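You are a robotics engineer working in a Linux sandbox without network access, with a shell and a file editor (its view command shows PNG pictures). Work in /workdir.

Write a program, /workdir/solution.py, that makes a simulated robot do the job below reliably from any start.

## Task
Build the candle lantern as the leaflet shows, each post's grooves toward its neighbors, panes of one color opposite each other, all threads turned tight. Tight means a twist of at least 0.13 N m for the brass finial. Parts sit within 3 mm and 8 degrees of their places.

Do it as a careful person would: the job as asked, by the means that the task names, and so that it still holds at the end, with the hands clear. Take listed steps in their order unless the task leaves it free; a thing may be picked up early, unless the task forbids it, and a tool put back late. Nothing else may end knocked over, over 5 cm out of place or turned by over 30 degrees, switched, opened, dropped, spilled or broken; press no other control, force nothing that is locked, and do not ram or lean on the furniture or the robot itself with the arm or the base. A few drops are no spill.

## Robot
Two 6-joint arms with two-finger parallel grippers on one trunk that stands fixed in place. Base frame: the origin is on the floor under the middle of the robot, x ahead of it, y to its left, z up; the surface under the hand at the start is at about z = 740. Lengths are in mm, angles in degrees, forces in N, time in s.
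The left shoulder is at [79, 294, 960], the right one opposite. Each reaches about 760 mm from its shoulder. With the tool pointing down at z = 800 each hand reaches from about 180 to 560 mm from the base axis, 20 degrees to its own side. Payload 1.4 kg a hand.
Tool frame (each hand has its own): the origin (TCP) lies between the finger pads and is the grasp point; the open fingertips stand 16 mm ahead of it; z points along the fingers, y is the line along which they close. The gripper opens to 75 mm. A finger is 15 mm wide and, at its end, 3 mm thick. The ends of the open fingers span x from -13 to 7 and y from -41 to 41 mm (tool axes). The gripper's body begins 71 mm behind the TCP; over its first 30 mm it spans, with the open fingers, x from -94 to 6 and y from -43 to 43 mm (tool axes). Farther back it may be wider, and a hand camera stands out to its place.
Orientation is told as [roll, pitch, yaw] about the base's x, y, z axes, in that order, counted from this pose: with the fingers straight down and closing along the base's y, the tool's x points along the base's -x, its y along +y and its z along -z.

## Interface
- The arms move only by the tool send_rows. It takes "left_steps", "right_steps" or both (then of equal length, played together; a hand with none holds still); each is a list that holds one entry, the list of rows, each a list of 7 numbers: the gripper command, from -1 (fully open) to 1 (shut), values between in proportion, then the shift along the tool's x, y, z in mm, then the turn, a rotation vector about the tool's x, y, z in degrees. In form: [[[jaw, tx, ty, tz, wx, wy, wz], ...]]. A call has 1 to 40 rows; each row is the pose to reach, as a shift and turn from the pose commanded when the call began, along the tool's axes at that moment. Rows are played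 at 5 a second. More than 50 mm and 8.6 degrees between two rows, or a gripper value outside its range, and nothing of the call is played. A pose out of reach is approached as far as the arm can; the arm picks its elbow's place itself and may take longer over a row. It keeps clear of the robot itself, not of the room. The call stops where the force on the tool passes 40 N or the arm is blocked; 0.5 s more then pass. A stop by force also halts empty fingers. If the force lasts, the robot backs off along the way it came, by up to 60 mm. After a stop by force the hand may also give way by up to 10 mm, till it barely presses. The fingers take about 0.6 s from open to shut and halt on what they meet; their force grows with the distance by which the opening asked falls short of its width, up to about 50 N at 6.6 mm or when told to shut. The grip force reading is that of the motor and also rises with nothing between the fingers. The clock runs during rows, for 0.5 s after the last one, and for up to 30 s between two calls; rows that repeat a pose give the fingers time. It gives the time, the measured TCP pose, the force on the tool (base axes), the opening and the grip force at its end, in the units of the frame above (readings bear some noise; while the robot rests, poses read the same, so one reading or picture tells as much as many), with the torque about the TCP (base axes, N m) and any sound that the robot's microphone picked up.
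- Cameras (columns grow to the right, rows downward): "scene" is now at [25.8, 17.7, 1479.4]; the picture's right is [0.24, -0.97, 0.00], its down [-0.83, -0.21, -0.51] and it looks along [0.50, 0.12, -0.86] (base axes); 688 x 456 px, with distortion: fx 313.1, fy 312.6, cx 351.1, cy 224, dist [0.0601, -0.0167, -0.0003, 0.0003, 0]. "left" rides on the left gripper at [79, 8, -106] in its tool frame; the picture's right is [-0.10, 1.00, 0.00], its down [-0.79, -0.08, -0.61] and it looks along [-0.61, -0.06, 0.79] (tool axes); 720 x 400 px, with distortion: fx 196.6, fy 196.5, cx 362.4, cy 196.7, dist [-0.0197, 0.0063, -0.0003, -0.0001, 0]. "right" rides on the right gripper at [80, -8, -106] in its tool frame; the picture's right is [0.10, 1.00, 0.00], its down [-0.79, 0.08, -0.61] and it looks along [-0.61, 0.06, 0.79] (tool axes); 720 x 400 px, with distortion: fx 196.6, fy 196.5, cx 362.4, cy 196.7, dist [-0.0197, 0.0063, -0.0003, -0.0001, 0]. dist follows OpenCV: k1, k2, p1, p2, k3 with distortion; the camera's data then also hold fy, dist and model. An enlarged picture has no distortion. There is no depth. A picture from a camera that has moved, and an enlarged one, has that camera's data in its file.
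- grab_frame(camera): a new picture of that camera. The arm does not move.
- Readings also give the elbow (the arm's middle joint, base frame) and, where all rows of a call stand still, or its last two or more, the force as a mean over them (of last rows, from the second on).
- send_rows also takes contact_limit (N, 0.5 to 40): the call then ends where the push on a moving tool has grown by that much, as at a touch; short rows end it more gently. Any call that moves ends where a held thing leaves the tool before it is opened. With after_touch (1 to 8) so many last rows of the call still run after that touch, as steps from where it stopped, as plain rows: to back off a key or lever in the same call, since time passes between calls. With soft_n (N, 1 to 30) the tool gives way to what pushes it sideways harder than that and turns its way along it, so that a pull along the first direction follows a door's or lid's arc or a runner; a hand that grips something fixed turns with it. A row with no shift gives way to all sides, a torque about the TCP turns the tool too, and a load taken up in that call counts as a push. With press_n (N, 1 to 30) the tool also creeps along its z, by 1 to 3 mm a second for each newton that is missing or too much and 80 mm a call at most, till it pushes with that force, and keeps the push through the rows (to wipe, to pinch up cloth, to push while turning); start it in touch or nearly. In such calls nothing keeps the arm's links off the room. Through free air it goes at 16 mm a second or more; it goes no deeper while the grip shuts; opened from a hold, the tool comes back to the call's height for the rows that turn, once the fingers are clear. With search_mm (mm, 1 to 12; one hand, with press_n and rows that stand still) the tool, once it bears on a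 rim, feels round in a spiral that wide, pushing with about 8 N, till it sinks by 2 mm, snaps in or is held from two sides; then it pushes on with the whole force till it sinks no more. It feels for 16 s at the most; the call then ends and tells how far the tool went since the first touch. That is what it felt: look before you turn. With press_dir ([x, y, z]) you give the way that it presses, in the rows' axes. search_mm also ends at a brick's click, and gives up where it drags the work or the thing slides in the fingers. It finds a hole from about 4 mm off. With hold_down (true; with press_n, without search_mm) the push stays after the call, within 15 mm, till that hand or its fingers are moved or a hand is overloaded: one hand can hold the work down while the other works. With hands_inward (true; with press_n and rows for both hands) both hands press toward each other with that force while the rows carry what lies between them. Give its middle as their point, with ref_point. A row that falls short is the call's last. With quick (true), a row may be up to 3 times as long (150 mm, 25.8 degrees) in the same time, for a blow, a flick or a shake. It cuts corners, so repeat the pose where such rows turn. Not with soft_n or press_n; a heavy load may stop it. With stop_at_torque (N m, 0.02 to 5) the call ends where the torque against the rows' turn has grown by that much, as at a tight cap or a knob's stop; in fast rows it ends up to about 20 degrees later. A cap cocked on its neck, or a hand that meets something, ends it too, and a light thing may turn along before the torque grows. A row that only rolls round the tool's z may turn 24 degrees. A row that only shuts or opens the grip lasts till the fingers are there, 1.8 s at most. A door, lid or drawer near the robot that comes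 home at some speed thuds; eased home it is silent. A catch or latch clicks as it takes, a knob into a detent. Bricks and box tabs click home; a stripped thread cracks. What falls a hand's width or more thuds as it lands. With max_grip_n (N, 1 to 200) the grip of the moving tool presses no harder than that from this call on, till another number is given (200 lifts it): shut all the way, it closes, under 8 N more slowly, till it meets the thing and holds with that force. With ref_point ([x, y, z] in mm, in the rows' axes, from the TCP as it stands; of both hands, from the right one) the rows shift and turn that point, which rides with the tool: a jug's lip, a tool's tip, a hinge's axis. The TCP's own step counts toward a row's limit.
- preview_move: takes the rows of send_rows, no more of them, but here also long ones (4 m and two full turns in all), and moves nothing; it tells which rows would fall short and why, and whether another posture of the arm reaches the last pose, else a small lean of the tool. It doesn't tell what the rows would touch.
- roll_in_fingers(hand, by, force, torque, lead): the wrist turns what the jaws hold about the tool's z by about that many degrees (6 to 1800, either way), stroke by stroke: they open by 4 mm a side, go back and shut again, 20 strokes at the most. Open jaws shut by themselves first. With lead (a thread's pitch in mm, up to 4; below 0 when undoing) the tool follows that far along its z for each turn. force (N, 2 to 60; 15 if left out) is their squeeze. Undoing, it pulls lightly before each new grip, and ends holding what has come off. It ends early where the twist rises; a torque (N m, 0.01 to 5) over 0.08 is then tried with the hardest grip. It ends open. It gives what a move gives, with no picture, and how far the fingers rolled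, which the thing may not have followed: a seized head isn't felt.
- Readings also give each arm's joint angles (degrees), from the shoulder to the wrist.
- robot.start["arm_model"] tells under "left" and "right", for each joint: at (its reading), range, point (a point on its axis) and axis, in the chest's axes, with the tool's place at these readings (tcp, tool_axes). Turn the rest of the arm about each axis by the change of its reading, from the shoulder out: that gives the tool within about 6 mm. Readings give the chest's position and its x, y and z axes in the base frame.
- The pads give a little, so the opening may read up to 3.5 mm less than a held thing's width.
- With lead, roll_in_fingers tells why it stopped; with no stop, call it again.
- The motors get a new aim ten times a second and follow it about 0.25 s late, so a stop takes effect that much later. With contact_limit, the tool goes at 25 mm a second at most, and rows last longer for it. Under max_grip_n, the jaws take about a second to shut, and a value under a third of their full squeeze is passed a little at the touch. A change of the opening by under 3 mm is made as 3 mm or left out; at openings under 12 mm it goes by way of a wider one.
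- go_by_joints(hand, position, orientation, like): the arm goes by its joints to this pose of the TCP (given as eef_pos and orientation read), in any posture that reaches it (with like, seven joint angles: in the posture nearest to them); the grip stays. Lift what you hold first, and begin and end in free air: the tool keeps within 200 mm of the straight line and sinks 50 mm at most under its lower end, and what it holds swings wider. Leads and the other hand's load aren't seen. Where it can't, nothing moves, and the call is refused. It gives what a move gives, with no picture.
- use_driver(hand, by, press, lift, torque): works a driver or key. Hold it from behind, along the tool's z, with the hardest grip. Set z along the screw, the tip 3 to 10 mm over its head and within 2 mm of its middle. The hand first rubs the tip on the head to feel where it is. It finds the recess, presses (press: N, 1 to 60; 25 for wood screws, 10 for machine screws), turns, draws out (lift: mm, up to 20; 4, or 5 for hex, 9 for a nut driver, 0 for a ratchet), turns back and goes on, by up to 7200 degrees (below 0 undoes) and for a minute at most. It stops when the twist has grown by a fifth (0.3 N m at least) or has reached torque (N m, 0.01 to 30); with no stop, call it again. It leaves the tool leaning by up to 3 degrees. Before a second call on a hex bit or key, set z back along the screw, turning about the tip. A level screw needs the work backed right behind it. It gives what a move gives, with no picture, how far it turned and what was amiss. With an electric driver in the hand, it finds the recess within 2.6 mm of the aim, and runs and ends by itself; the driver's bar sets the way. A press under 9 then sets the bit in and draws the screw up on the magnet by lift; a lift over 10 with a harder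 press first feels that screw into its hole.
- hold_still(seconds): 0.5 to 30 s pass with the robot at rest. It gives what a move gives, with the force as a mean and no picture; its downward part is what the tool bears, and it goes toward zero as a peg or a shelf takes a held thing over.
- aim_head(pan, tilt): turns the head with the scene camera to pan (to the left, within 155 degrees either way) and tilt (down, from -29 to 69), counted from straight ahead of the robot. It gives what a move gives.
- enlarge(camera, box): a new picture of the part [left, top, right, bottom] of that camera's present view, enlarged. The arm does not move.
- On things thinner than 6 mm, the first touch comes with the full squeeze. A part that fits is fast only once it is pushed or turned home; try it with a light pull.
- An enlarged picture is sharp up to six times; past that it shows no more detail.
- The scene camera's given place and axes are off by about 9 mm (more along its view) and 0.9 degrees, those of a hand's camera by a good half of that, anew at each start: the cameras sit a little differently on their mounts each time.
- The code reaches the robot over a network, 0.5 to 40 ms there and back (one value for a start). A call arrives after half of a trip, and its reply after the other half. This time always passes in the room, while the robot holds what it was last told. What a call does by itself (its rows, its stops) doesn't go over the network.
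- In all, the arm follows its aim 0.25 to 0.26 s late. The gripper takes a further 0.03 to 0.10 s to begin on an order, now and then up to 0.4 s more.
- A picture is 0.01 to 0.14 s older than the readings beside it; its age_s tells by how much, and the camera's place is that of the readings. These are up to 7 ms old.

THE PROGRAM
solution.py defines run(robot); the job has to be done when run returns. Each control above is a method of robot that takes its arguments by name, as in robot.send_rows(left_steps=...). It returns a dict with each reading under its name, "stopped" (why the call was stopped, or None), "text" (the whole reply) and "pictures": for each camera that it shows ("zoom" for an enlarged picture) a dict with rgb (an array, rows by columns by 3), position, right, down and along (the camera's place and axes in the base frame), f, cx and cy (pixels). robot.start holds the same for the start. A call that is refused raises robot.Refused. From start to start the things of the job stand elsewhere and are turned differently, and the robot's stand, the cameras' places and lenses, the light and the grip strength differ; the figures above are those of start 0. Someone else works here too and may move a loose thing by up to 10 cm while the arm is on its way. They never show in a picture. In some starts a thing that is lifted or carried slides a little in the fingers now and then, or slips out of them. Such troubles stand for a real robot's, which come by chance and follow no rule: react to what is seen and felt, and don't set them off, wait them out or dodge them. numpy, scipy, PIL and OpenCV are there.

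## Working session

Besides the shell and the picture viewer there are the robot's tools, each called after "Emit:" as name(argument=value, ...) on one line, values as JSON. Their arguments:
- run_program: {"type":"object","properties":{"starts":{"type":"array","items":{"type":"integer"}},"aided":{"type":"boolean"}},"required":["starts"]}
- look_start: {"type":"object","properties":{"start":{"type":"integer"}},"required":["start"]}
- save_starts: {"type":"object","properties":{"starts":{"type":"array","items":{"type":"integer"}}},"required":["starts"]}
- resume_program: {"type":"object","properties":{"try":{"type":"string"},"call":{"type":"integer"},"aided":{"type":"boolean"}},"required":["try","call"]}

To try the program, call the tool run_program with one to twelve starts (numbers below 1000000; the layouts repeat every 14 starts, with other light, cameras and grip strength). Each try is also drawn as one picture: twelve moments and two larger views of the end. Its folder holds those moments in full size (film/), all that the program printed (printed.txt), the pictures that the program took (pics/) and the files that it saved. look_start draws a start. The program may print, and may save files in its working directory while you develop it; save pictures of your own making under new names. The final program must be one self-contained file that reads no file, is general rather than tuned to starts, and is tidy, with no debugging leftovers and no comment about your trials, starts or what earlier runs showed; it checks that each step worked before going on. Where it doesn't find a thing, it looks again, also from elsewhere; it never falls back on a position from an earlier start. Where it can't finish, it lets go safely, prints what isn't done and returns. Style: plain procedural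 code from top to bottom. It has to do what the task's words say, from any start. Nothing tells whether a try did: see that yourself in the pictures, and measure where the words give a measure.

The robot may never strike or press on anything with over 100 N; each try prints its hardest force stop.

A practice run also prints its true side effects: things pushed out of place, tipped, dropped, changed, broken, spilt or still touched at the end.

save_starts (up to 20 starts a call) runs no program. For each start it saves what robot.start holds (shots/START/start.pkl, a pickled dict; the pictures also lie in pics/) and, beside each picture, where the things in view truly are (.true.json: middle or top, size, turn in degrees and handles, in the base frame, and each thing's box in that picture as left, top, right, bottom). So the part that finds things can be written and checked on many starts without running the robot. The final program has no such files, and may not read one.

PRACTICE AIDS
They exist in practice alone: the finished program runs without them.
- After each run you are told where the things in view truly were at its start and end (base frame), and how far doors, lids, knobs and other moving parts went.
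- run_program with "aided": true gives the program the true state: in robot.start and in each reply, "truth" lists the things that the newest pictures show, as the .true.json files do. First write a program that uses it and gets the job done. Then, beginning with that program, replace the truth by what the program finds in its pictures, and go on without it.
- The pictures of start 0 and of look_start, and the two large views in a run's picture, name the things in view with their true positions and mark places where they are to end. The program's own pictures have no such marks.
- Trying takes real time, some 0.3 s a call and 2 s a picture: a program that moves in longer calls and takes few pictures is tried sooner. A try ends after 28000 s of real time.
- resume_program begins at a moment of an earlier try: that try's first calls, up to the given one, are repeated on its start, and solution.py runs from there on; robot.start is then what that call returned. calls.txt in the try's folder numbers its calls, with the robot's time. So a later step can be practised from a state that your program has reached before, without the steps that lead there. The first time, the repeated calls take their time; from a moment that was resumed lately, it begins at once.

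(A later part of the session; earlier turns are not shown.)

Emit:
run_program(starts=[121,122,123,124,125,126,127,128,129,130,131,132])

```text
start 121: the program ran to its end; ended at 1587 s after 1172 calls; force stops 0; side effects: none; picture: runs/057_start121/film.png
truly, at the start (base frame, mm): lantern base middle [524.0, 218.0, 820.0], turned -74.0 degrees; grooved post middle [657.0, 64.0, 814.0], turned -88.0 degrees; grooved post middle [659.0, 14.0, 814.0], turned -88.0 degrees; grooved post middle [660.0, -36.0, 814.0], turned -88.0 degrees; grooved post middle [662.0, -86.0, 814.0], turned -88.0 degrees; candle cup middle [369.0, 228.0, 749.0], turned 46.0 degrees; pillar candle middle [653.0, 266.0, 774.0], turned -115.0 degrees; pink pane middle [444.0, 424.0, 808.0], turned -91.0 degrees; teal pane middle [534.0, 422.0, 808.0], turned -91.0 degrees; pink pane middle [494.0, 423.0, 808.0], turned -91.0 degrees; teal pane middle [584.0, 422.0, 808.0], turned -91.0 degrees; top frame middle [411.0, -42.0, 745.0], turned 37.0 degrees; brass finial middle [439.0, -261.0, 752.0], turned 37.0 degrees; brass finial middle [458.0, -206.0, 752.0], turned 67.0 degrees; brass finial middle [562.0, -198.0, 752.0], turned -97.0 degrees; brass finial middle [386.0, -202.0, 752.0], turned -137.0 degrees
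truly, at the end (base frame, mm): lantern base middle [359.0, -2.0, 820.0], turned -90.0 degrees; grooved post middle [410.0, 48.0, 818.0], turned 178.0 degrees; grooved post middle [409.0, -52.0, 818.0], turned 89.0 degrees; grooved post middle [309.0, -51.0, 818.0], turned 90.0 degrees; grooved post middle [310.0, 49.0, 818.0], turned -92.0 degrees; candle cup middle [360.0, -2.0, 765.0], turned 45.0 degrees; pillar candle middle [360.0, -2.0, 794.0], turned -130.0 degrees; pink pane middle [309.0, -1.0, 820.0], turned 90.0 degrees; pink pane middle [409.0, -1.0, 820.0], turned 90.0 degrees; top frame middle [358.0, -1.0, 885.0], turned 90.0 degrees; brass finial middle [409.0, -52.0, 907.0], turned 39.0 degrees; brass finial middle [309.0, -51.0, 907.0], turned 172.0 degrees; brass finial middle [409.0, 48.0, 907.0], turned 12.0 degrees; brass finial middle [309.0, 49.0, 907.0], turned 159.0 degrees
Trying again: the frame slipped out of the fingers
Trying again: the post 3 slipped out of the fingers
Trying again: the post 2 slipped out of the fingers
Trying again: the pane 2 slipped out of the fingers

start 122: the program ran to its end; ended at 1821 s after 1309 calls; force stops 0; side effects: none; picture: runs/057_start122/film.png
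truly, at the start (base frame, mm): lantern base middle [523.0, 227.0, 820.0], turned -132.0 degrees; grooved post middle [642.0, 71.0, 814.0], turned -86.0 degrees; grooved post middle [646.0, 21.0, 814.0], turned -86.0 degrees; grooved post middle [650.0, -29.0, 814.0], turned -86.0 degrees; grooved post middle [654.0, -78.0, 814.0], turned -86.0 degrees; candle cup middle [636.0, 424.0, 749.0], turned 68.0 degrees; pillar candle middle [301.0, 248.0, 774.0], turned 84.0 degrees; pink pane middle [381.0, 461.0, 808.0], turned -70.0 degrees; teal pane middle [466.0, 492.0, 808.0], turned -70.0 degrees; pink pane middle [428.0, 478.0, 808.0], turned -70.0 degrees; teal pane middle [513.0, 509.0, 808.0], turned -70.0 degrees; top frame middle [387.0, -61.0, 745.0], turned 168.0 degrees; brass finial middle [553.0, 74.0, 752.0], turned -77.0 degrees; brass finial middle [566.0, -185.0, 752.0], turned 51.0 degrees; brass finial middle [618.0, -169.0, 752.0], turned 171.0 degrees; brass finial middle [493.0, -280.0, 752.0], turned -21.0 degrees
truly, at the end (base frame, mm): lantern base middle [329.0, -1.0, 820.0], turned -178.0 degrees; grooved post middle [378.0, 51.0, 818.0], turned -178.0 degrees; grooved post middle [381.0, -49.0, 818.0], turned 89.0 degrees; grooved post middle [281.0, -52.0, 818.0], turned 2.0 degrees; grooved post middle [278.0, 48.0, 818.0], turned -89.0 degrees; pillar candle middle [330.0, -1.0, 794.0], turned -65.0 degrees; pink pane middle [279.0, -2.0, 820.0], turned 91.0 degrees; teal pane middle [328.0, 49.0, 820.0], turned -178.0 degrees; pink pane middle [379.0, 1.0, 820.0], turned 92.0 degrees; teal pane middle [330.0, -51.0, 820.0], turned -178.0 degrees; top frame middle [330.0, -1.0, 885.0], turned -178.0 degrees; brass finial middle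 [378.0, 50.0, 907.0], turned -113.0 degrees; brass finial middle [278.0, 48.0, 907.0], turned 87.0 degrees; brass finial middle [281.0, -52.0, 907.0], turned -127.0 degrees; brass finial middle [381.0, -50.0, 907.0], turned -14.0 degrees
Trying again: the candle slipped out of the fingers
Trying again: the post 3 slipped out of the fingers
Trying again: the post 3 slipped out of the fingers
Trying again: the pane 1 slipped out of the fingers
Trying again: the pane 2 slipped out of the fingers
Trying again: the pane 2 did not stand up
Trying again: the pane 2 did not stand up

start 123: the program ran to its end; ended at 1345 s after 1050 calls; force stops 0; side effects: none; picture: runs/057_start123/film.png
truly, at the start (base frame, mm): lantern base middle [507.0, 20.0, 820.0], turned -2.0 degrees; grooved post middle [573.0, -107.0, 814.0], turned -103.0 degrees; grooved post middle [561.0, -155.0, 814.0], turned -103.0 degrees; grooved post middle [550.0, -204.0, 814.0], turned -103.0 degrees; grooved post middle [539.0, -253.0, 814.0], turned -103.0 degrees; candle cup middle [376.0, 111.0, 749.0], turned -21.0 degrees; pillar candle middle [591.0, 154.0, 774.0], turned 103.0 degrees; pink pane middle [354.0, 264.0, 808.0], turned -86.0 degrees; teal pane middle [444.0, 270.0, 808.0], turned -86.0 degrees; pink pane middle [404.0, 267.0, 808.0], turned -86.0 degrees; teal pane middle [494.0, 273.0, 808.0], turned -86.0 degrees; top frame middle [414.0, -166.0, 745.0], turned -6.0 degrees; brass finial middle [360.0, -14.0, 752.0], turned -110.0 degrees; brass finial middle [524.0, -318.0, 752.0], turned 106.0 degrees; brass finial middle [294.0, -269.0, 752.0], turned -84.0 degrees; brass finial middle [457.0, -299.0, 752.0], turned -2.0 degrees
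truly, at the end (base frame, mm): lantern base middle [325.0, 10.0, 820.0], turned 2.0 degrees; grooved post middle [377.0, -38.0, 818.0], turned 91.0 degrees; grooved post middle [276.0, -42.0, 818.0], turned 2.0 degrees; grooved post middle [273.0, 58.0, 818.0], turned -88.0 degrees; grooved post middle [372.0, 62.0, 818.0], turned -178.0 degrees; candle cup middle [324.0, 10.0, 765.0], turned -178.0 degrees; pillar candle middle [325.0, 10.0, 794.0], turned 60.0 degrees; pink pane middle [275.0, 8.0, 820.0], turned -88.0 degrees; teal pane middle [322.0, 60.0, 820.0], turned 2.0 degrees; pink pane middle [375.0, 12.0, 820.0], turned -87.0 degrees; teal pane middle [326.0, -40.0, 820.0], turned 2.0 degrees; top frame middle [324.0, 10.0, 885.0], turned 92.0 degrees; brass finial middle [377.0, -38.0, 907.0], turned 178.0 degrees; brass finial middle [273.0, 58.0, 907.0], turned -143.0 degrees; brass finial middle [373.0, 62.0, 907.0], turned 71.0 degrees; brass finial middle [277.0, -42.0, 907.0], turned -180.0 degrees
Trying again: the cup slipped out of the fingers
Trying again: the finial 2 slipped out of the fingers
Trying again: the finial 0 slipped out of the fingers

start 124: the program ran to its end; ended at 4590 s after 2777 calls; force stops 0; side effects: lantern pane on the floor; picture: runs/057_start124/film.png
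truly, at the start (base frame, mm): lantern base middle [538.0, 110.0, 820.0], turned -97.0 degrees; grooved post middle [536.0, -26.0, 814.0], turned -105.0 degrees; grooved post middle [523.0, -74.0, 814.0], turned -105.0 degrees; grooved post middle [510.0, -123.0, 814.0], turned -105.0 degrees; grooved post middle [497.0, -171.0, 814.0], turned -105.0 degrees; candle cup middle [628.0, 265.0, 749.0], turned -110.0 degrees; pillar candle middle [508.0, 232.0, 774.0], turned -51.0 degrees; pink pane middle [352.0, 385.0, 808.0], turned -89.0 degrees; teal pane middle [442.0, 387.0, 808.0], turned -89.0 degrees; pink pane middle [402.0, 386.0, 808.0], turned -89.0 degrees; teal pane middle [492.0, 388.0, 808.0], turned -89.0 degrees; top frame middle [368.0, 140.0, 745.0], turned 0.0 degrees; brass finial middle [459.0, -293.0, 752.0], turned -135.0 degrees; brass finial middle [399.0, 1.0, 752.0], turned 124.0 degrees; brass finial middle [390.0, -208.0, 752.0], turned 57.0 degrees; brass finial middle [726.0, -100.0, 752.0], turned -170.0 degrees
truly, at the end (base frame, mm): lantern base middle [355.0, -41.0, 820.0], turned -91.0 degrees; grooved post middle [406.0, 8.0, 818.0], turned 178.0 degrees; grooved post middle [306.0, 11.0, 818.0], turned -90.0 degrees; grooved post middle [404.0, -92.0, 818.0], turned 89.0 degrees; grooved post middle [304.0, -90.0, 818.0], turned -1.0 degrees; candle cup middle [355.0, -41.0, 765.0], turned -177.0 degrees; pillar candle middle [355.0, -41.0, 794.0], turned -127.0 degrees; pink pane middle [305.0, -39.0, 820.0], turned 89.0 degrees; teal pane middle [442.0, 387.0, 808.0], turned -89.0 degrees; pink pane middle [220.0, 178.0, 2.0], turned 37.0 degrees; teal pane middle [493.0, 387.0, 808.0], turned -89.0 degrees; top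 frame middle [368.0, 140.0, 745.0], turned 0.0 degrees; brass finial middle [459.0, -293.0, 752.0], turned -135.0 degrees; brass finial middle [328.0, -285.0, 752.0], turned 0.0 degrees; brass finial middle [390.0, -208.0, 752.0], turned 57.0 degrees; brass finial middle [726.0, -100.0, 752.0], turned -170.0 degrees
Trying again: the post 0 slipped out of the fingers
Trying again: the pane 1 slipped out of the fingers
Trying again: the pane 1 is not in sight
Trying again: the pane 1 is not in sight
Trying again: the pane 1 is not in sight
Trying again: the pane 1 is not in sight
Trying again: the pane 1 is not in sight
Trying again: the pane 1 is not in sight
Trying again: the pane 1 is not in sight
Trying again: the pane 1 is not in sight
CRASH KeyError('time')

start 125: the program ran to its end; ended at 1415 s after 1059 calls; force stops 0; side effects: none; picture: runs/057_start125/film.png
truly, at the start (base frame, mm): lantern base middle [511.0, -9.0, 820.0], turned 14.0 degrees; grooved post middle [538.0, -160.0, 814.0], turned -87.0 degrees; grooved post middle [541.0, -210.0, 814.0], turned -87.0 degrees; grooved post middle [543.0, -260.0, 814.0], turned -87.0 degrees; grooved post middle [545.0, -310.0, 814.0], turned -87.0 degrees; candle cup middle [328.0, 93.0, 749.0], turned 105.0 degrees; pillar candle middle [633.0, 135.0, 774.0], turned -76.0 degrees; pink pane middle [352.0, 291.0, 808.0], turned -95.0 degrees; teal pane middle [442.0, 283.0, 808.0], turned -95.0 degrees; pink pane middle [402.0, 287.0, 808.0], turned -95.0 degrees; teal pane middle [492.0, 279.0, 808.0], turned -95.0 degrees; top frame middle [379.0, -190.0, 745.0], turned -95.0 degrees; brass finial middle [359.0, -35.0, 752.0], turned -170.0 degrees; brass finial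 middle [441.0, -414.0, 752.0], turned -19.0 degrees; brass finial middle [496.0, -437.0, 752.0], turned 78.0 degrees; brass finial middle [337.0, -335.0, 752.0], turned 4.0 degrees
truly, at the end (base frame, mm): lantern base middle [333.0, 1.0, 820.0], turned -1.0 degrees; grooved post middle [382.0, -50.0, 818.0], turned 180.0 degrees; grooved post middle [383.0, 50.0, 818.0], turned 178.0 degrees; grooved post middle [283.0, 51.0, 818.0], turned -91.0 degrees; grooved post middle [282.0, -49.0, 818.0], turned -3.0 degrees; candle cup middle [333.0, 1.0, 765.0], turned 120.0 degrees; pillar candle middle [334.0, 0.0, 794.0], turned -92.0 degrees; pink pane middle [282.0, 2.0, 820.0], turned 89.0 degrees; teal pane middle [333.0, 51.0, 820.0], turned 180.0 degrees; pink pane middle [383.0, 1.0, 820.0], turned 90.0 degrees; teal pane middle [331.0, -50.0, 820.0], turned 179.0 degrees; top frame middle [333.0, 1.0, 885.0], turned -1.0 degrees; brass finial middle [282.0, -49.0, 907.0], turned 113.0 degrees; brass finial middle [382.0, -50.0, 907.0], turned 70.0 degrees; brass finial middle [383.0, 50.0, 907.0], turned 110.0 degrees; brass finial middle [283.0, 51.0, 907.0], turned 36.0 degrees
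Trying again: the finial 2 slipped out of the fingers
Trying again: the post 0 slipped out of the fingers
Trying again: the post 1 slipped out of the fingers
Trying again: the left arm was stopped: the held thing left the tool

start 126: the program ran to its end; ended at 1200 s after 971 calls; force stops 0; side effects: none; picture: runs/057_start126/film.png
truly, at the start (base frame, mm): lantern base middle [500.0, 213.0, 820.0], turned -87.0 degrees; grooved post middle [552.0, 37.0, 814.0], turned -85.0 degrees; grooved post middle [556.0, -13.0, 814.0], turned -85.0 degrees; grooved post middle [561.0, -62.0, 814.0], turned -85.0 degrees; grooved post middle [565.0, -112.0, 814.0], turned -85.0 degrees; candle cup middle [603.0, 373.0, 749.0], turned -162.0 degrees; pillar candle middle [349.0, 234.0, 774.0], turned 71.0 degrees; pink pane middle [370.0, 373.0, 808.0], turned -53.0 degrees; teal pane middle [442.0, 427.0, 808.0], turned -53.0 degrees; pink pane middle [410.0, 403.0, 808.0], turned -53.0 degrees; teal pane middle [482.0, 456.0, 808.0], turned -53.0 degrees; top frame middle [356.0, -18.0, 745.0], turned -120.0 degrees; brass finial middle [415.0, -203.0, 752.0], turned -11.0 degrees; brass finial middle [615.0, 93.0, 752.0], turned 78.0 degrees; brass finial middle [497.0, -207.0, 752.0], turned 117.0 degrees; brass finial middle [669.0, -161.0, 752.0], turned -103.0 degrees
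truly, at the end (base frame, mm): lantern base middle [324.0, -4.0, 820.0], turned -92.0 degrees; grooved post middle [276.0, 48.0, 818.0], turned -91.0 degrees; grooved post middle [375.0, 45.0, 818.0], turned 177.0 degrees; grooved post middle [272.0, -53.0, 818.0], turned -3.0 degrees; grooved post middle [373.0, -56.0, 818.0], turned 86.0 degrees; pillar candle middle [323.0, -5.0, 794.0], turned 34.0 degrees; pink pane middle [274.0, -2.0, 820.0], turned -92.0 degrees; teal pane middle [326.0, 46.0, 820.0], turned -1.0 degrees; pink pane middle [374.0, -5.0, 820.0], turned -91.0 degrees; teal pane middle [323.0, -54.0, 820.0], turned -1.0 degrees; top frame middle [324.0, -5.0, 885.0], turned 88.0 degrees; brass finial middle [275.0, 47.0, 907.0], turned -28.0 degrees; brass finial middle [375.0, 44.0, 907.0], turned 44.0 degrees; brass finial middle [373.0, -56.0, 907.0], turned 130.0 degrees; brass finial middle [273.0, -53.0, 907.0], turned -75.0 degrees
Trying again: the candle is not where it was
Trying again: the frame slipped out of the fingers

start 127: the program ran to its end; ended at 1532 s after 1199 calls; force stops 0; side effects: none; picture: runs/057_start127/film.png
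truly, at the start (base frame, mm): lantern base middle [401.0, 233.0, 820.0], turned -101.0 degrees; grooved post middle [513.0, 48.0, 814.0], turned -91.0 degrees; grooved post middle [513.0, -2.0, 814.0], turned -91.0 degrees; grooved post middle [512.0, -52.0, 814.0], turned -91.0 degrees; grooved post middle [512.0, -102.0, 814.0], turned -91.0 degrees; candle cup middle [355.0, 416.0, 749.0], turned 167.0 degrees; pillar candle middle [551.0, 306.0, 774.0], turned -147.0 degrees; pink pane middle [436.0, 419.0, 808.0], turned -77.0 degrees; teal pane middle [524.0, 440.0, 808.0], turned -77.0 degrees; pink pane middle [485.0, 430.0, 808.0], turned -77.0 degrees; teal pane middle [572.0, 451.0, 808.0], turned -77.0 degrees; top frame middle [297.0, 17.0, 745.0], turned 29.0 degrees; brass finial middle [580.0, -179.0, 752.0], turned -103.0 degrees; brass finial middle [219.0, 195.0, 752.0], turned -147.0 degrees; brass finial middle [548.0, 149.0, 752.0], turned 161.0 degrees; brass finial middle [365.0, -193.0, 752.0], turned -101.0 degrees
truly, at the end (base frame, mm): lantern base middle [308.0, 2.0, 820.0], turned -180.0 degrees; grooved post middle [358.0, -48.0, 818.0], turned 92.0 degrees; grooved post middle [358.0, 53.0, 818.0], turned -180.0 degrees; grooved post middle [259.0, -48.0, 818.0], turned 1.0 degrees; grooved post middle [258.0, 52.0, 818.0], turned -88.0 degrees; candle cup middle [309.0, 2.0, 765.0], turned 81.0 degrees; pillar candle middle [309.0, 1.0, 794.0], turned 155.0 degrees; pink pane middle [259.0, 1.0, 820.0], turned 91.0 degrees; teal pane middle [308.0, -48.0, 820.0], turned 0.0 degrees; pink pane middle [358.0, 2.0, 820.0], turned 91.0 degrees; top frame middle [309.0, 3.0, 885.0], turned 90.0 degrees; brass finial middle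 [259.0, -48.0, 907.0], turned -96.0 degrees; brass finial middle [359.0, -47.0, 907.0], turned 68.0 degrees; brass finial middle [358.0, 53.0, 907.0], turned 166.0 degrees; brass finial middle [258.0, 52.0, 907.0], turned -10.0 degrees
Trying again: the cup slipped out of the fingers
Trying again: the post 2 slipped out of the fingers
Trying again: the pane 2 slipped out of the fingers
Trying again: the pane 3 slipped out of the fingers

start 128: the program ran to its end; ended at 3025 s after 1779 calls; force stops 0; side effects: none; picture: runs/057_start128/film.png
truly, at the start (base frame, mm): lantern base middle [549.0, 161.0, 820.0], turned 162.0 degrees; grooved post middle [492.0, -31.0, 814.0], turned -76.0 degrees; grooved post middle [504.0, -80.0, 814.0], turned -76.0 degrees; grooved post middle [516.0, -128.0, 814.0], turned -76.0 degrees; grooved post middle [529.0, -177.0, 814.0], turned -76.0 degrees; candle cup middle [402.0, 99.0, 749.0], turned -118.0 degrees; pillar candle middle [617.0, -24.0, 774.0], turned -141.0 degrees; pink pane middle [279.0, 323.0, 808.0], turned -86.0 degrees; teal pane middle [369.0, 330.0, 808.0], turned -86.0 degrees; pink pane middle [329.0, 327.0, 808.0], turned -86.0 degrees; teal pane middle [419.0, 333.0, 808.0], turned -86.0 degrees; top frame middle [378.0, -382.0, 745.0], turned -92.0 degrees; brass finial middle [528.0, -282.0, 752.0], turned 38.0 degrees; brass finial middle [356.0, -205.0, 752.0], turned -63.0 degrees; brass finial middle [368.0, 7.0, 752.0], turned -160.0 degrees; brass finial middle [670.0, -237.0, 752.0], turned -174.0 degrees
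truly, at the end (base frame, mm): lantern base middle [309.0, -40.0, 820.0], turned 180.0 degrees; grooved post middle [260.0, 11.0, 818.0], turned -90.0 degrees; grooved post middle [360.0, 10.0, 818.0], turned 180.0 degrees; grooved post middle [359.0, -90.0, 818.0], turned 90.0 degrees; grooved post middle [259.0, -90.0, 818.0], turned 1.0 degrees; candle cup middle [309.0, -41.0, 765.0], turned -74.0 degrees; pillar candle middle [310.0, -41.0, 794.0], turned -158.0 degrees; pink pane middle [179.0, 155.0, 48.0], turned -120.0 degrees; teal pane middle [369.0, 330.0, 808.0], turned -86.0 degrees; pink pane middle [259.0, -39.0, 820.0], turned 90.0 degrees; teal pane middle [419.0, 333.0, 808.0], turned -86.0 degrees; top frame middle [378.0, -382.0, 745.0], turned -92.0 degrees; brass finial middle [528.0, -282.0, 752.0], turned 38.0 degrees; brass finial middle [356.0, -205.0, 752.0], turned -63.0 degrees; brass finial middle [546.0, -380.0, 752.0], turned 46.0 degrees; brass finial middle [670.0, -237.0, 752.0], turned -174.0 degrees
Trying again: the finial 1 is not where it was
Trying again: the pane 0 slipped out of the fingers
Trying again: the fingers did not get the pane 0
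Trying again: the fingers did not get the pane 0
Trying again: the fingers did not get the pane 0
Trying again: the fingers did not get the pane 0
Trying again: the fingers did not get the pane 0
Trying again: the fingers did not get the pane 0
Trying again: a pose is out of reach
Trying again: the fingers did not get the pane 0
Trying again: the fingers did not get the pane 0
Trying again: a pose is out of reach
Giving up: the fingers did not get the pane 0. Not done: slide in the pink panes; slide in the teal panes; put the rack back; lay on the top frame; put on the finials.

start 129: the program did not end by itself; ended at 1071 s after 824 calls; force stops 0; side effects: none; picture: runs/057_start129/film.png
truly, at the start (base frame, mm): lantern base middle [509.0, 213.0, 820.0], turned -77.0 degrees; grooved post middle [548.0, 8.0, 814.0], turned -88.0 degrees; grooved post middle [550.0, -42.0, 814.0], turned -88.0 degrees; grooved post middle [552.0, -92.0, 814.0], turned -88.0 degrees; grooved post middle [554.0, -142.0, 814.0], turned -88.0 degrees; candle cup middle [292.0, 303.0, 749.0], turned -80.0 degrees; pillar candle middle [335.0, 212.0, 774.0], turned 8.0 degrees; pink pane middle [466.0, 407.0, 808.0], turned -79.0 degrees; teal pane middle [554.0, 424.0, 808.0], turned -79.0 degrees; pink pane middle [515.0, 416.0, 808.0], turned -79.0 degrees; teal pane middle [603.0, 434.0, 808.0], turned -79.0 degrees; top frame middle [415.0, -45.0, 745.0], turned -90.0 degrees; brass finial middle [297.0, -108.0, 752.0], turned 146.0 degrees; brass finial middle [622.0, -32.0, 752.0], turned 122.0 degrees; brass finial middle [280.0, 67.0, 752.0], turned -166.0 degrees; brass finial middle [459.0, -191.0, 752.0], turned -170.0 degrees
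truly, at the end (base frame, mm): lantern base middle [319.0, 10.0, 820.0], turned -91.0 degrees; grooved post middle [271.0, 62.0, 818.0], turned -91.0 degrees; grooved post middle [368.0, -41.0, 818.0], turned 89.0 degrees; grooved post middle [370.0, 59.0, 818.0], turned 177.0 degrees; grooved post middle [268.0, -38.0, 818.0], turned -1.0 degrees; candle cup middle [319.0, 11.0, 765.0], turned -126.0 degrees; pillar candle middle [319.0, 10.0, 794.0], turned -6.0 degrees; pink pane middle [370.0, 8.0, 820.0], turned -91.0 degrees; teal pane middle [321.0, 60.0, 820.0], turned 179.0 degrees; pink pane middle [270.0, 12.0, 820.0], turned 89.0 degrees; teal pane middle [603.0, 434.0, 808.0], turned -79.0 degrees; top frame middle [363.0, -325.0, 745.0], turned 150.0 degrees; brass finial middle [297.0, -108.0, 752.0], turned 146.0 degrees; brass finial middle [622.0, -32.0, 752.0], turned 122.0 degrees; brass finial middle [340.0, 406.0, 752.0], turned -11.0 degrees; brass finial middle [459.0, -191.0, 752.0], turned -170.0 degrees
Trying again: the finial 1 slipped out of the fingers
Trying again: the post 2 slipped out of the fingers
Trying again: the pane 0 slipped out of the fingers
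Trying again: the pane 1 slipped out of the fingers
Trying again: a pose is out of reach

start 130: the program ran to its end; ended at 1784 s after 1230 calls; force stops 0; side effects: none; picture: runs/057_start130/film.png
truly, at the start (base frame, mm): lantern base middle [572.0, 217.0, 820.0], turned -98.0 degrees; grooved post middle [498.0, 55.0, 814.0], turned -99.0 degrees; grooved post middle [490.0, 6.0, 814.0], turned -99.0 degrees; grooved post middle [482.0, -44.0, 814.0], turned -99.0 degrees; grooved post middle [475.0, -93.0, 814.0], turned -99.0 degrees; candle cup middle [394.0, 228.0, 749.0], turned 153.0 degrees; pillar candle middle [395.0, 353.0, 774.0], turned -137.0 degrees; pink pane middle [468.0, 434.0, 808.0], turned -91.0 degrees; teal pane middle [558.0, 432.0, 808.0], turned -91.0 degrees; pink pane middle [518.0, 433.0, 808.0], turned -91.0 degrees; teal pane middle [608.0, 431.0, 808.0], turned -91.0 degrees; top frame middle [337.0, -47.0, 745.0], turned -100.0 degrees; brass finial middle [486.0, -163.0, 752.0], turned 43.0 degrees; brass finial middle [386.0, -275.0, 752.0], turned -130.0 degrees; brass finial middle [592.0, 104.0, 752.0], turned 13.0 degrees; brass finial middle [446.0, 127.0, 752.0], turned 101.0 degrees
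truly, at the end (base frame, mm): lantern base middle [307.0, 0.0, 820.0], turned -90.0 degrees; grooved post middle [357.0, 50.0, 818.0], turned 180.0 degrees; grooved post middle [357.0, -50.0, 818.0], turned 90.0 degrees; grooved post middle [258.0, 50.0, 818.0], turned -91.0 degrees; grooved post middle [258.0, -50.0, 818.0], turned -2.0 degrees; candle cup middle [308.0, 1.0, 765.0], turned 92.0 degrees; pillar candle middle [308.0, 0.0, 794.0], turned 175.0 degrees; pink pane middle [258.0, 0.0, 820.0], turned 90.0 degrees; pink pane middle [358.0, 0.0, 820.0], turned 90.0 degrees; top frame middle [308.0, 1.0, 885.0], turned 180.0 degrees; brass finial middle [258.0, 50.0, 907.0], turned 37.0 degrees; brass finial middle [357.0, -50.0, 907.0], turned -98.0 degrees; brass finial middle [358.0, 50.0, 907.0], turned 60.0 degrees; brass finial middle [257.0, -50.0, 907.0], turned 114.0 degrees
Trying again: the frame slipped out of the fingers
Trying again: the pane 2 slipped out of the fingers
Trying again: something is in the way of the fingers at the pane 2
Trying again: the pane 2 did not stand up
Trying again: the finial 2 slipped out of the fingers

start 131: the program ran to its end; ended at 2713 s after 2101 calls; force stops 1, the hardest at 67 N; side effects: none; picture: runs/057_start131/film.png
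truly, at the start (base frame, mm): lantern base middle [539.0, 126.0, 820.0], turned -104.0 degrees; grooved post middle [578.0, -19.0, 814.0], turned -120.0 degrees; grooved post middle [553.0, -62.0, 814.0], turned -120.0 degrees; grooved post middle [527.0, -105.0, 814.0], turned -120.0 degrees; grooved post middle [502.0, -148.0, 814.0], turned -120.0 degrees; candle cup middle [452.0, 261.0, 749.0], turned 74.0 degrees; pillar candle middle [291.0, 350.0, 774.0], turned 137.0 degrees; pink pane middle [408.0, 468.0, 808.0], turned -115.0 degrees; teal pane middle [490.0, 431.0, 808.0], turned -115.0 degrees; pink pane middle [454.0, 448.0, 808.0], turned -115.0 degrees; teal pane middle [536.0, 410.0, 808.0], turned -115.0 degrees; top frame middle [364.0, -27.0, 745.0], turned 3.0 degrees; brass finial middle [400.0, 184.0, 752.0], turned 15.0 degrees; brass finial middle [309.0, 89.0, 752.0], turned 23.0 degrees; brass finial middle [349.0, -143.0, 752.0], turned 25.0 degrees; brass finial middle [475.0, -306.0, 752.0], turned 155.0 degrees
truly, at the end (base frame, mm): lantern base middle [313.0, -39.0, 820.0], turned -94.0 degrees; grooved post middle [359.0, -93.0, 818.0], turned 86.0 degrees; grooved post middle [366.0, 7.0, 818.0], turned 176.0 degrees; grooved post middle [259.0, -85.0, 818.0], turned -5.0 degrees; grooved post middle [266.0, 15.0, 818.0], turned -94.0 degrees; candle cup middle [313.0, -38.0, 765.0], turned -31.0 degrees; pillar candle middle [313.0, -39.0, 794.0], turned 31.0 degrees; pink pane middle [310.0, -89.0, 820.0], turned -4.0 degrees; teal pane middle [263.0, -35.0, 820.0], turned 86.0 degrees; pink pane middle [316.0, 11.0, 820.0], turned 176.0 degrees; teal pane middle [363.0, -42.0, 820.0], turned -94.0 degrees; top frame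 middle [312.0, -39.0, 885.0], turned -4.0 degrees; brass finial middle [381.0, 270.0, 752.0], turned 75.0 degrees; brass finial middle [282.0, 230.0, 752.0], turned -6.0 degrees; brass finial middle [349.0, -143.0, 752.0], turned 25.0 degrees; brass finial middle [475.0, -306.0, 752.0], turned 155.0 degrees
Trying again: the cup slipped out of the fingers
Trying again: the pane 0 slipped out of the fingers
Trying again: the pane 0 did not stand up
Trying again: the pane 3 slipped out of the fingers
Trying again: the frame slipped out of the fingers
Trying again: the right arm was stopped: stopped in row 6 (right hand): the force on the tool passed its limit at 67 N (the readings are from after the stop); the commanded pose is now the measured one
Trying again: the base is not in sight
Trying again: the base is not in sight
Trying again: the base is not in sight
Trying again: the base is not in sight
Trying again: the base is not in sight
Trying again: the base is not in sight
Trying again: the base is not in sight
Trying again: the base is not in sight
Trying again: the base is not in sight
Giving up: the base is not in sight. Not done: lay on the top frame; put on the finials.

start 132: the program ran to its end; ended at 1253 s after 984 calls; force stops 0; side effects: none; picture: runs/057_start132/film.png
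truly, at the start (base frame, mm): lantern base middle [385.0, 246.0, 820.0], turned -3.0 degrees; grooved post middle [545.0, -7.0, 814.0], turned -93.0 degrees; grooved post middle [542.0, -57.0, 814.0], turned -93.0 degrees; grooved post middle [540.0, -107.0, 814.0], turned -93.0 degrees; grooved post middle [537.0, -157.0, 814.0], turned -93.0 degrees; candle cup middle [540.0, 168.0, 749.0], turned 8.0 degrees; pillar candle middle [520.0, 303.0, 774.0], turned 137.0 degrees; pink pane middle [356.0, 421.0, 808.0], turned -58.0 degrees; teal pane middle [432.0, 469.0, 808.0], turned -58.0 degrees; pink pane middle [398.0, 448.0, 808.0], turned -58.0 degrees; teal pane middle [474.0, 496.0, 808.0], turned -58.0 degrees; top frame middle [380.0, 42.0, 745.0], turned -119.0 degrees; brass finial middle [471.0, -175.0, 752.0], turned -176.0 degrees; brass finial middle [393.0, -123.0, 752.0], turned -155.0 degrees; brass finial middle [640.0, -149.0, 752.0], turned -150.0 degrees; brass finial middle [537.0, -299.0, 752.0], turned 43.0 degrees
truly, at the end (base frame, mm): lantern base middle [307.0, 0.0, 820.0], turned -89.0 degrees; grooved post middle [356.0, 51.0, 818.0], turned 179.0 degrees; grooved post middle [357.0, -50.0, 818.0], turned 90.0 degrees; grooved post middle [256.0, 49.0, 818.0], turned -89.0 degrees; grooved post middle [257.0, -51.0, 818.0], turned 0.0 degrees; candle cup middle [307.0, -1.0, 765.0], turned -68.0 degrees; pillar candle middle [307.0, -1.0, 794.0], turned 77.0 degrees; pink pane middle [257.0, -1.0, 820.0], turned -89.0 degrees; teal pane middle [306.0, 50.0, 820.0], turned 1.0 degrees; pink pane middle [357.0, 0.0, 820.0], turned -89.0 degrees; teal pane middle [307.0, -51.0, 820.0], turned 1.0 degrees; top frame middle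 [308.0, 0.0, 885.0], turned -90.0 degrees; brass finial middle [256.0, 49.0, 907.0], turned -100.0 degrees; brass finial middle [356.0, 50.0, 907.0], turned 157.0 degrees; brass finial middle [357.0, -50.0, 907.0], turned -157.0 degrees; brass finial middle [257.0, -51.0, 907.0], turned -14.0 degrees
Trying again: the post 0 slipped out of the fingers
Trying again: the finial 1 slipped out of the fingers
```

```bash
cd /workdir; ls; ls src; wc -l src/p*.py
```

```text
__pycache__
cases
dev
order.txt
overviews.pkl
pics
runs
shots
solution.py
src
src_026
start0
v
e_drop.py
e_lever.py
e_pane0.py
e_pane1.py
e_pane2.py
e_pane3.py
e_pane4.py
e_prev.py
e_rack.py
e_settle.py
e_survey.py
e_turn.py
ed.py
fake.py
last.sh
mk.sh
old_pane.txt
p1_kin.py
p2_shapes.py
p3_move.py
p4_see.py
p5_find.py
p6_cal.py
p6z_hunt.py
p7_plan.py
p8_act.py
p8x_push.py
p8y_pane.py
p8z_turn.py
p9_job.py
plan_view.py
rs.sh
seg.sh
sv.py
t_a.py
t_b.py
t_c.py
t_c2.py
t_c3.py
t_d.py
t_e.py
t_f.py
t_fb.py
t_g.py
t_gh.py
t_gq.py
t_gr.py
t_gs.py
t_h.py
t_i.py
t_ins.py
t_j.py
t_k.py
t_l.py
t_m.py
t_n.py
t_o.py
t_p.py
t_q.py
t_r.py
t_rec.py
t_rec2.py
t_rec3.py
t_s.py
t_t.py
t_tab.py
t_tab2.py
t_tab3.py
t_u.py
t_v.py
t_w.py
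t_x.py
t_y.py
t_z.py
tr.sh
x_dev.py
   229 src/p1_kin.py
   251 src/p2_shapes.py
   333 src/p3_move.py
   324 src/p4_see.py
   279 src/p5_find.py
    92 src/p6_cal.py
   326 src/p6z_hunt.py
   204 src/p7_plan.py
   311 src/p8_act.py
    99 src/p8x_push.py
   168 src/p8y_pane.py
    90 src/p8z_turn.py
   313 src/p9_job.py
     7 src/plan_view.py
  3026 total
```

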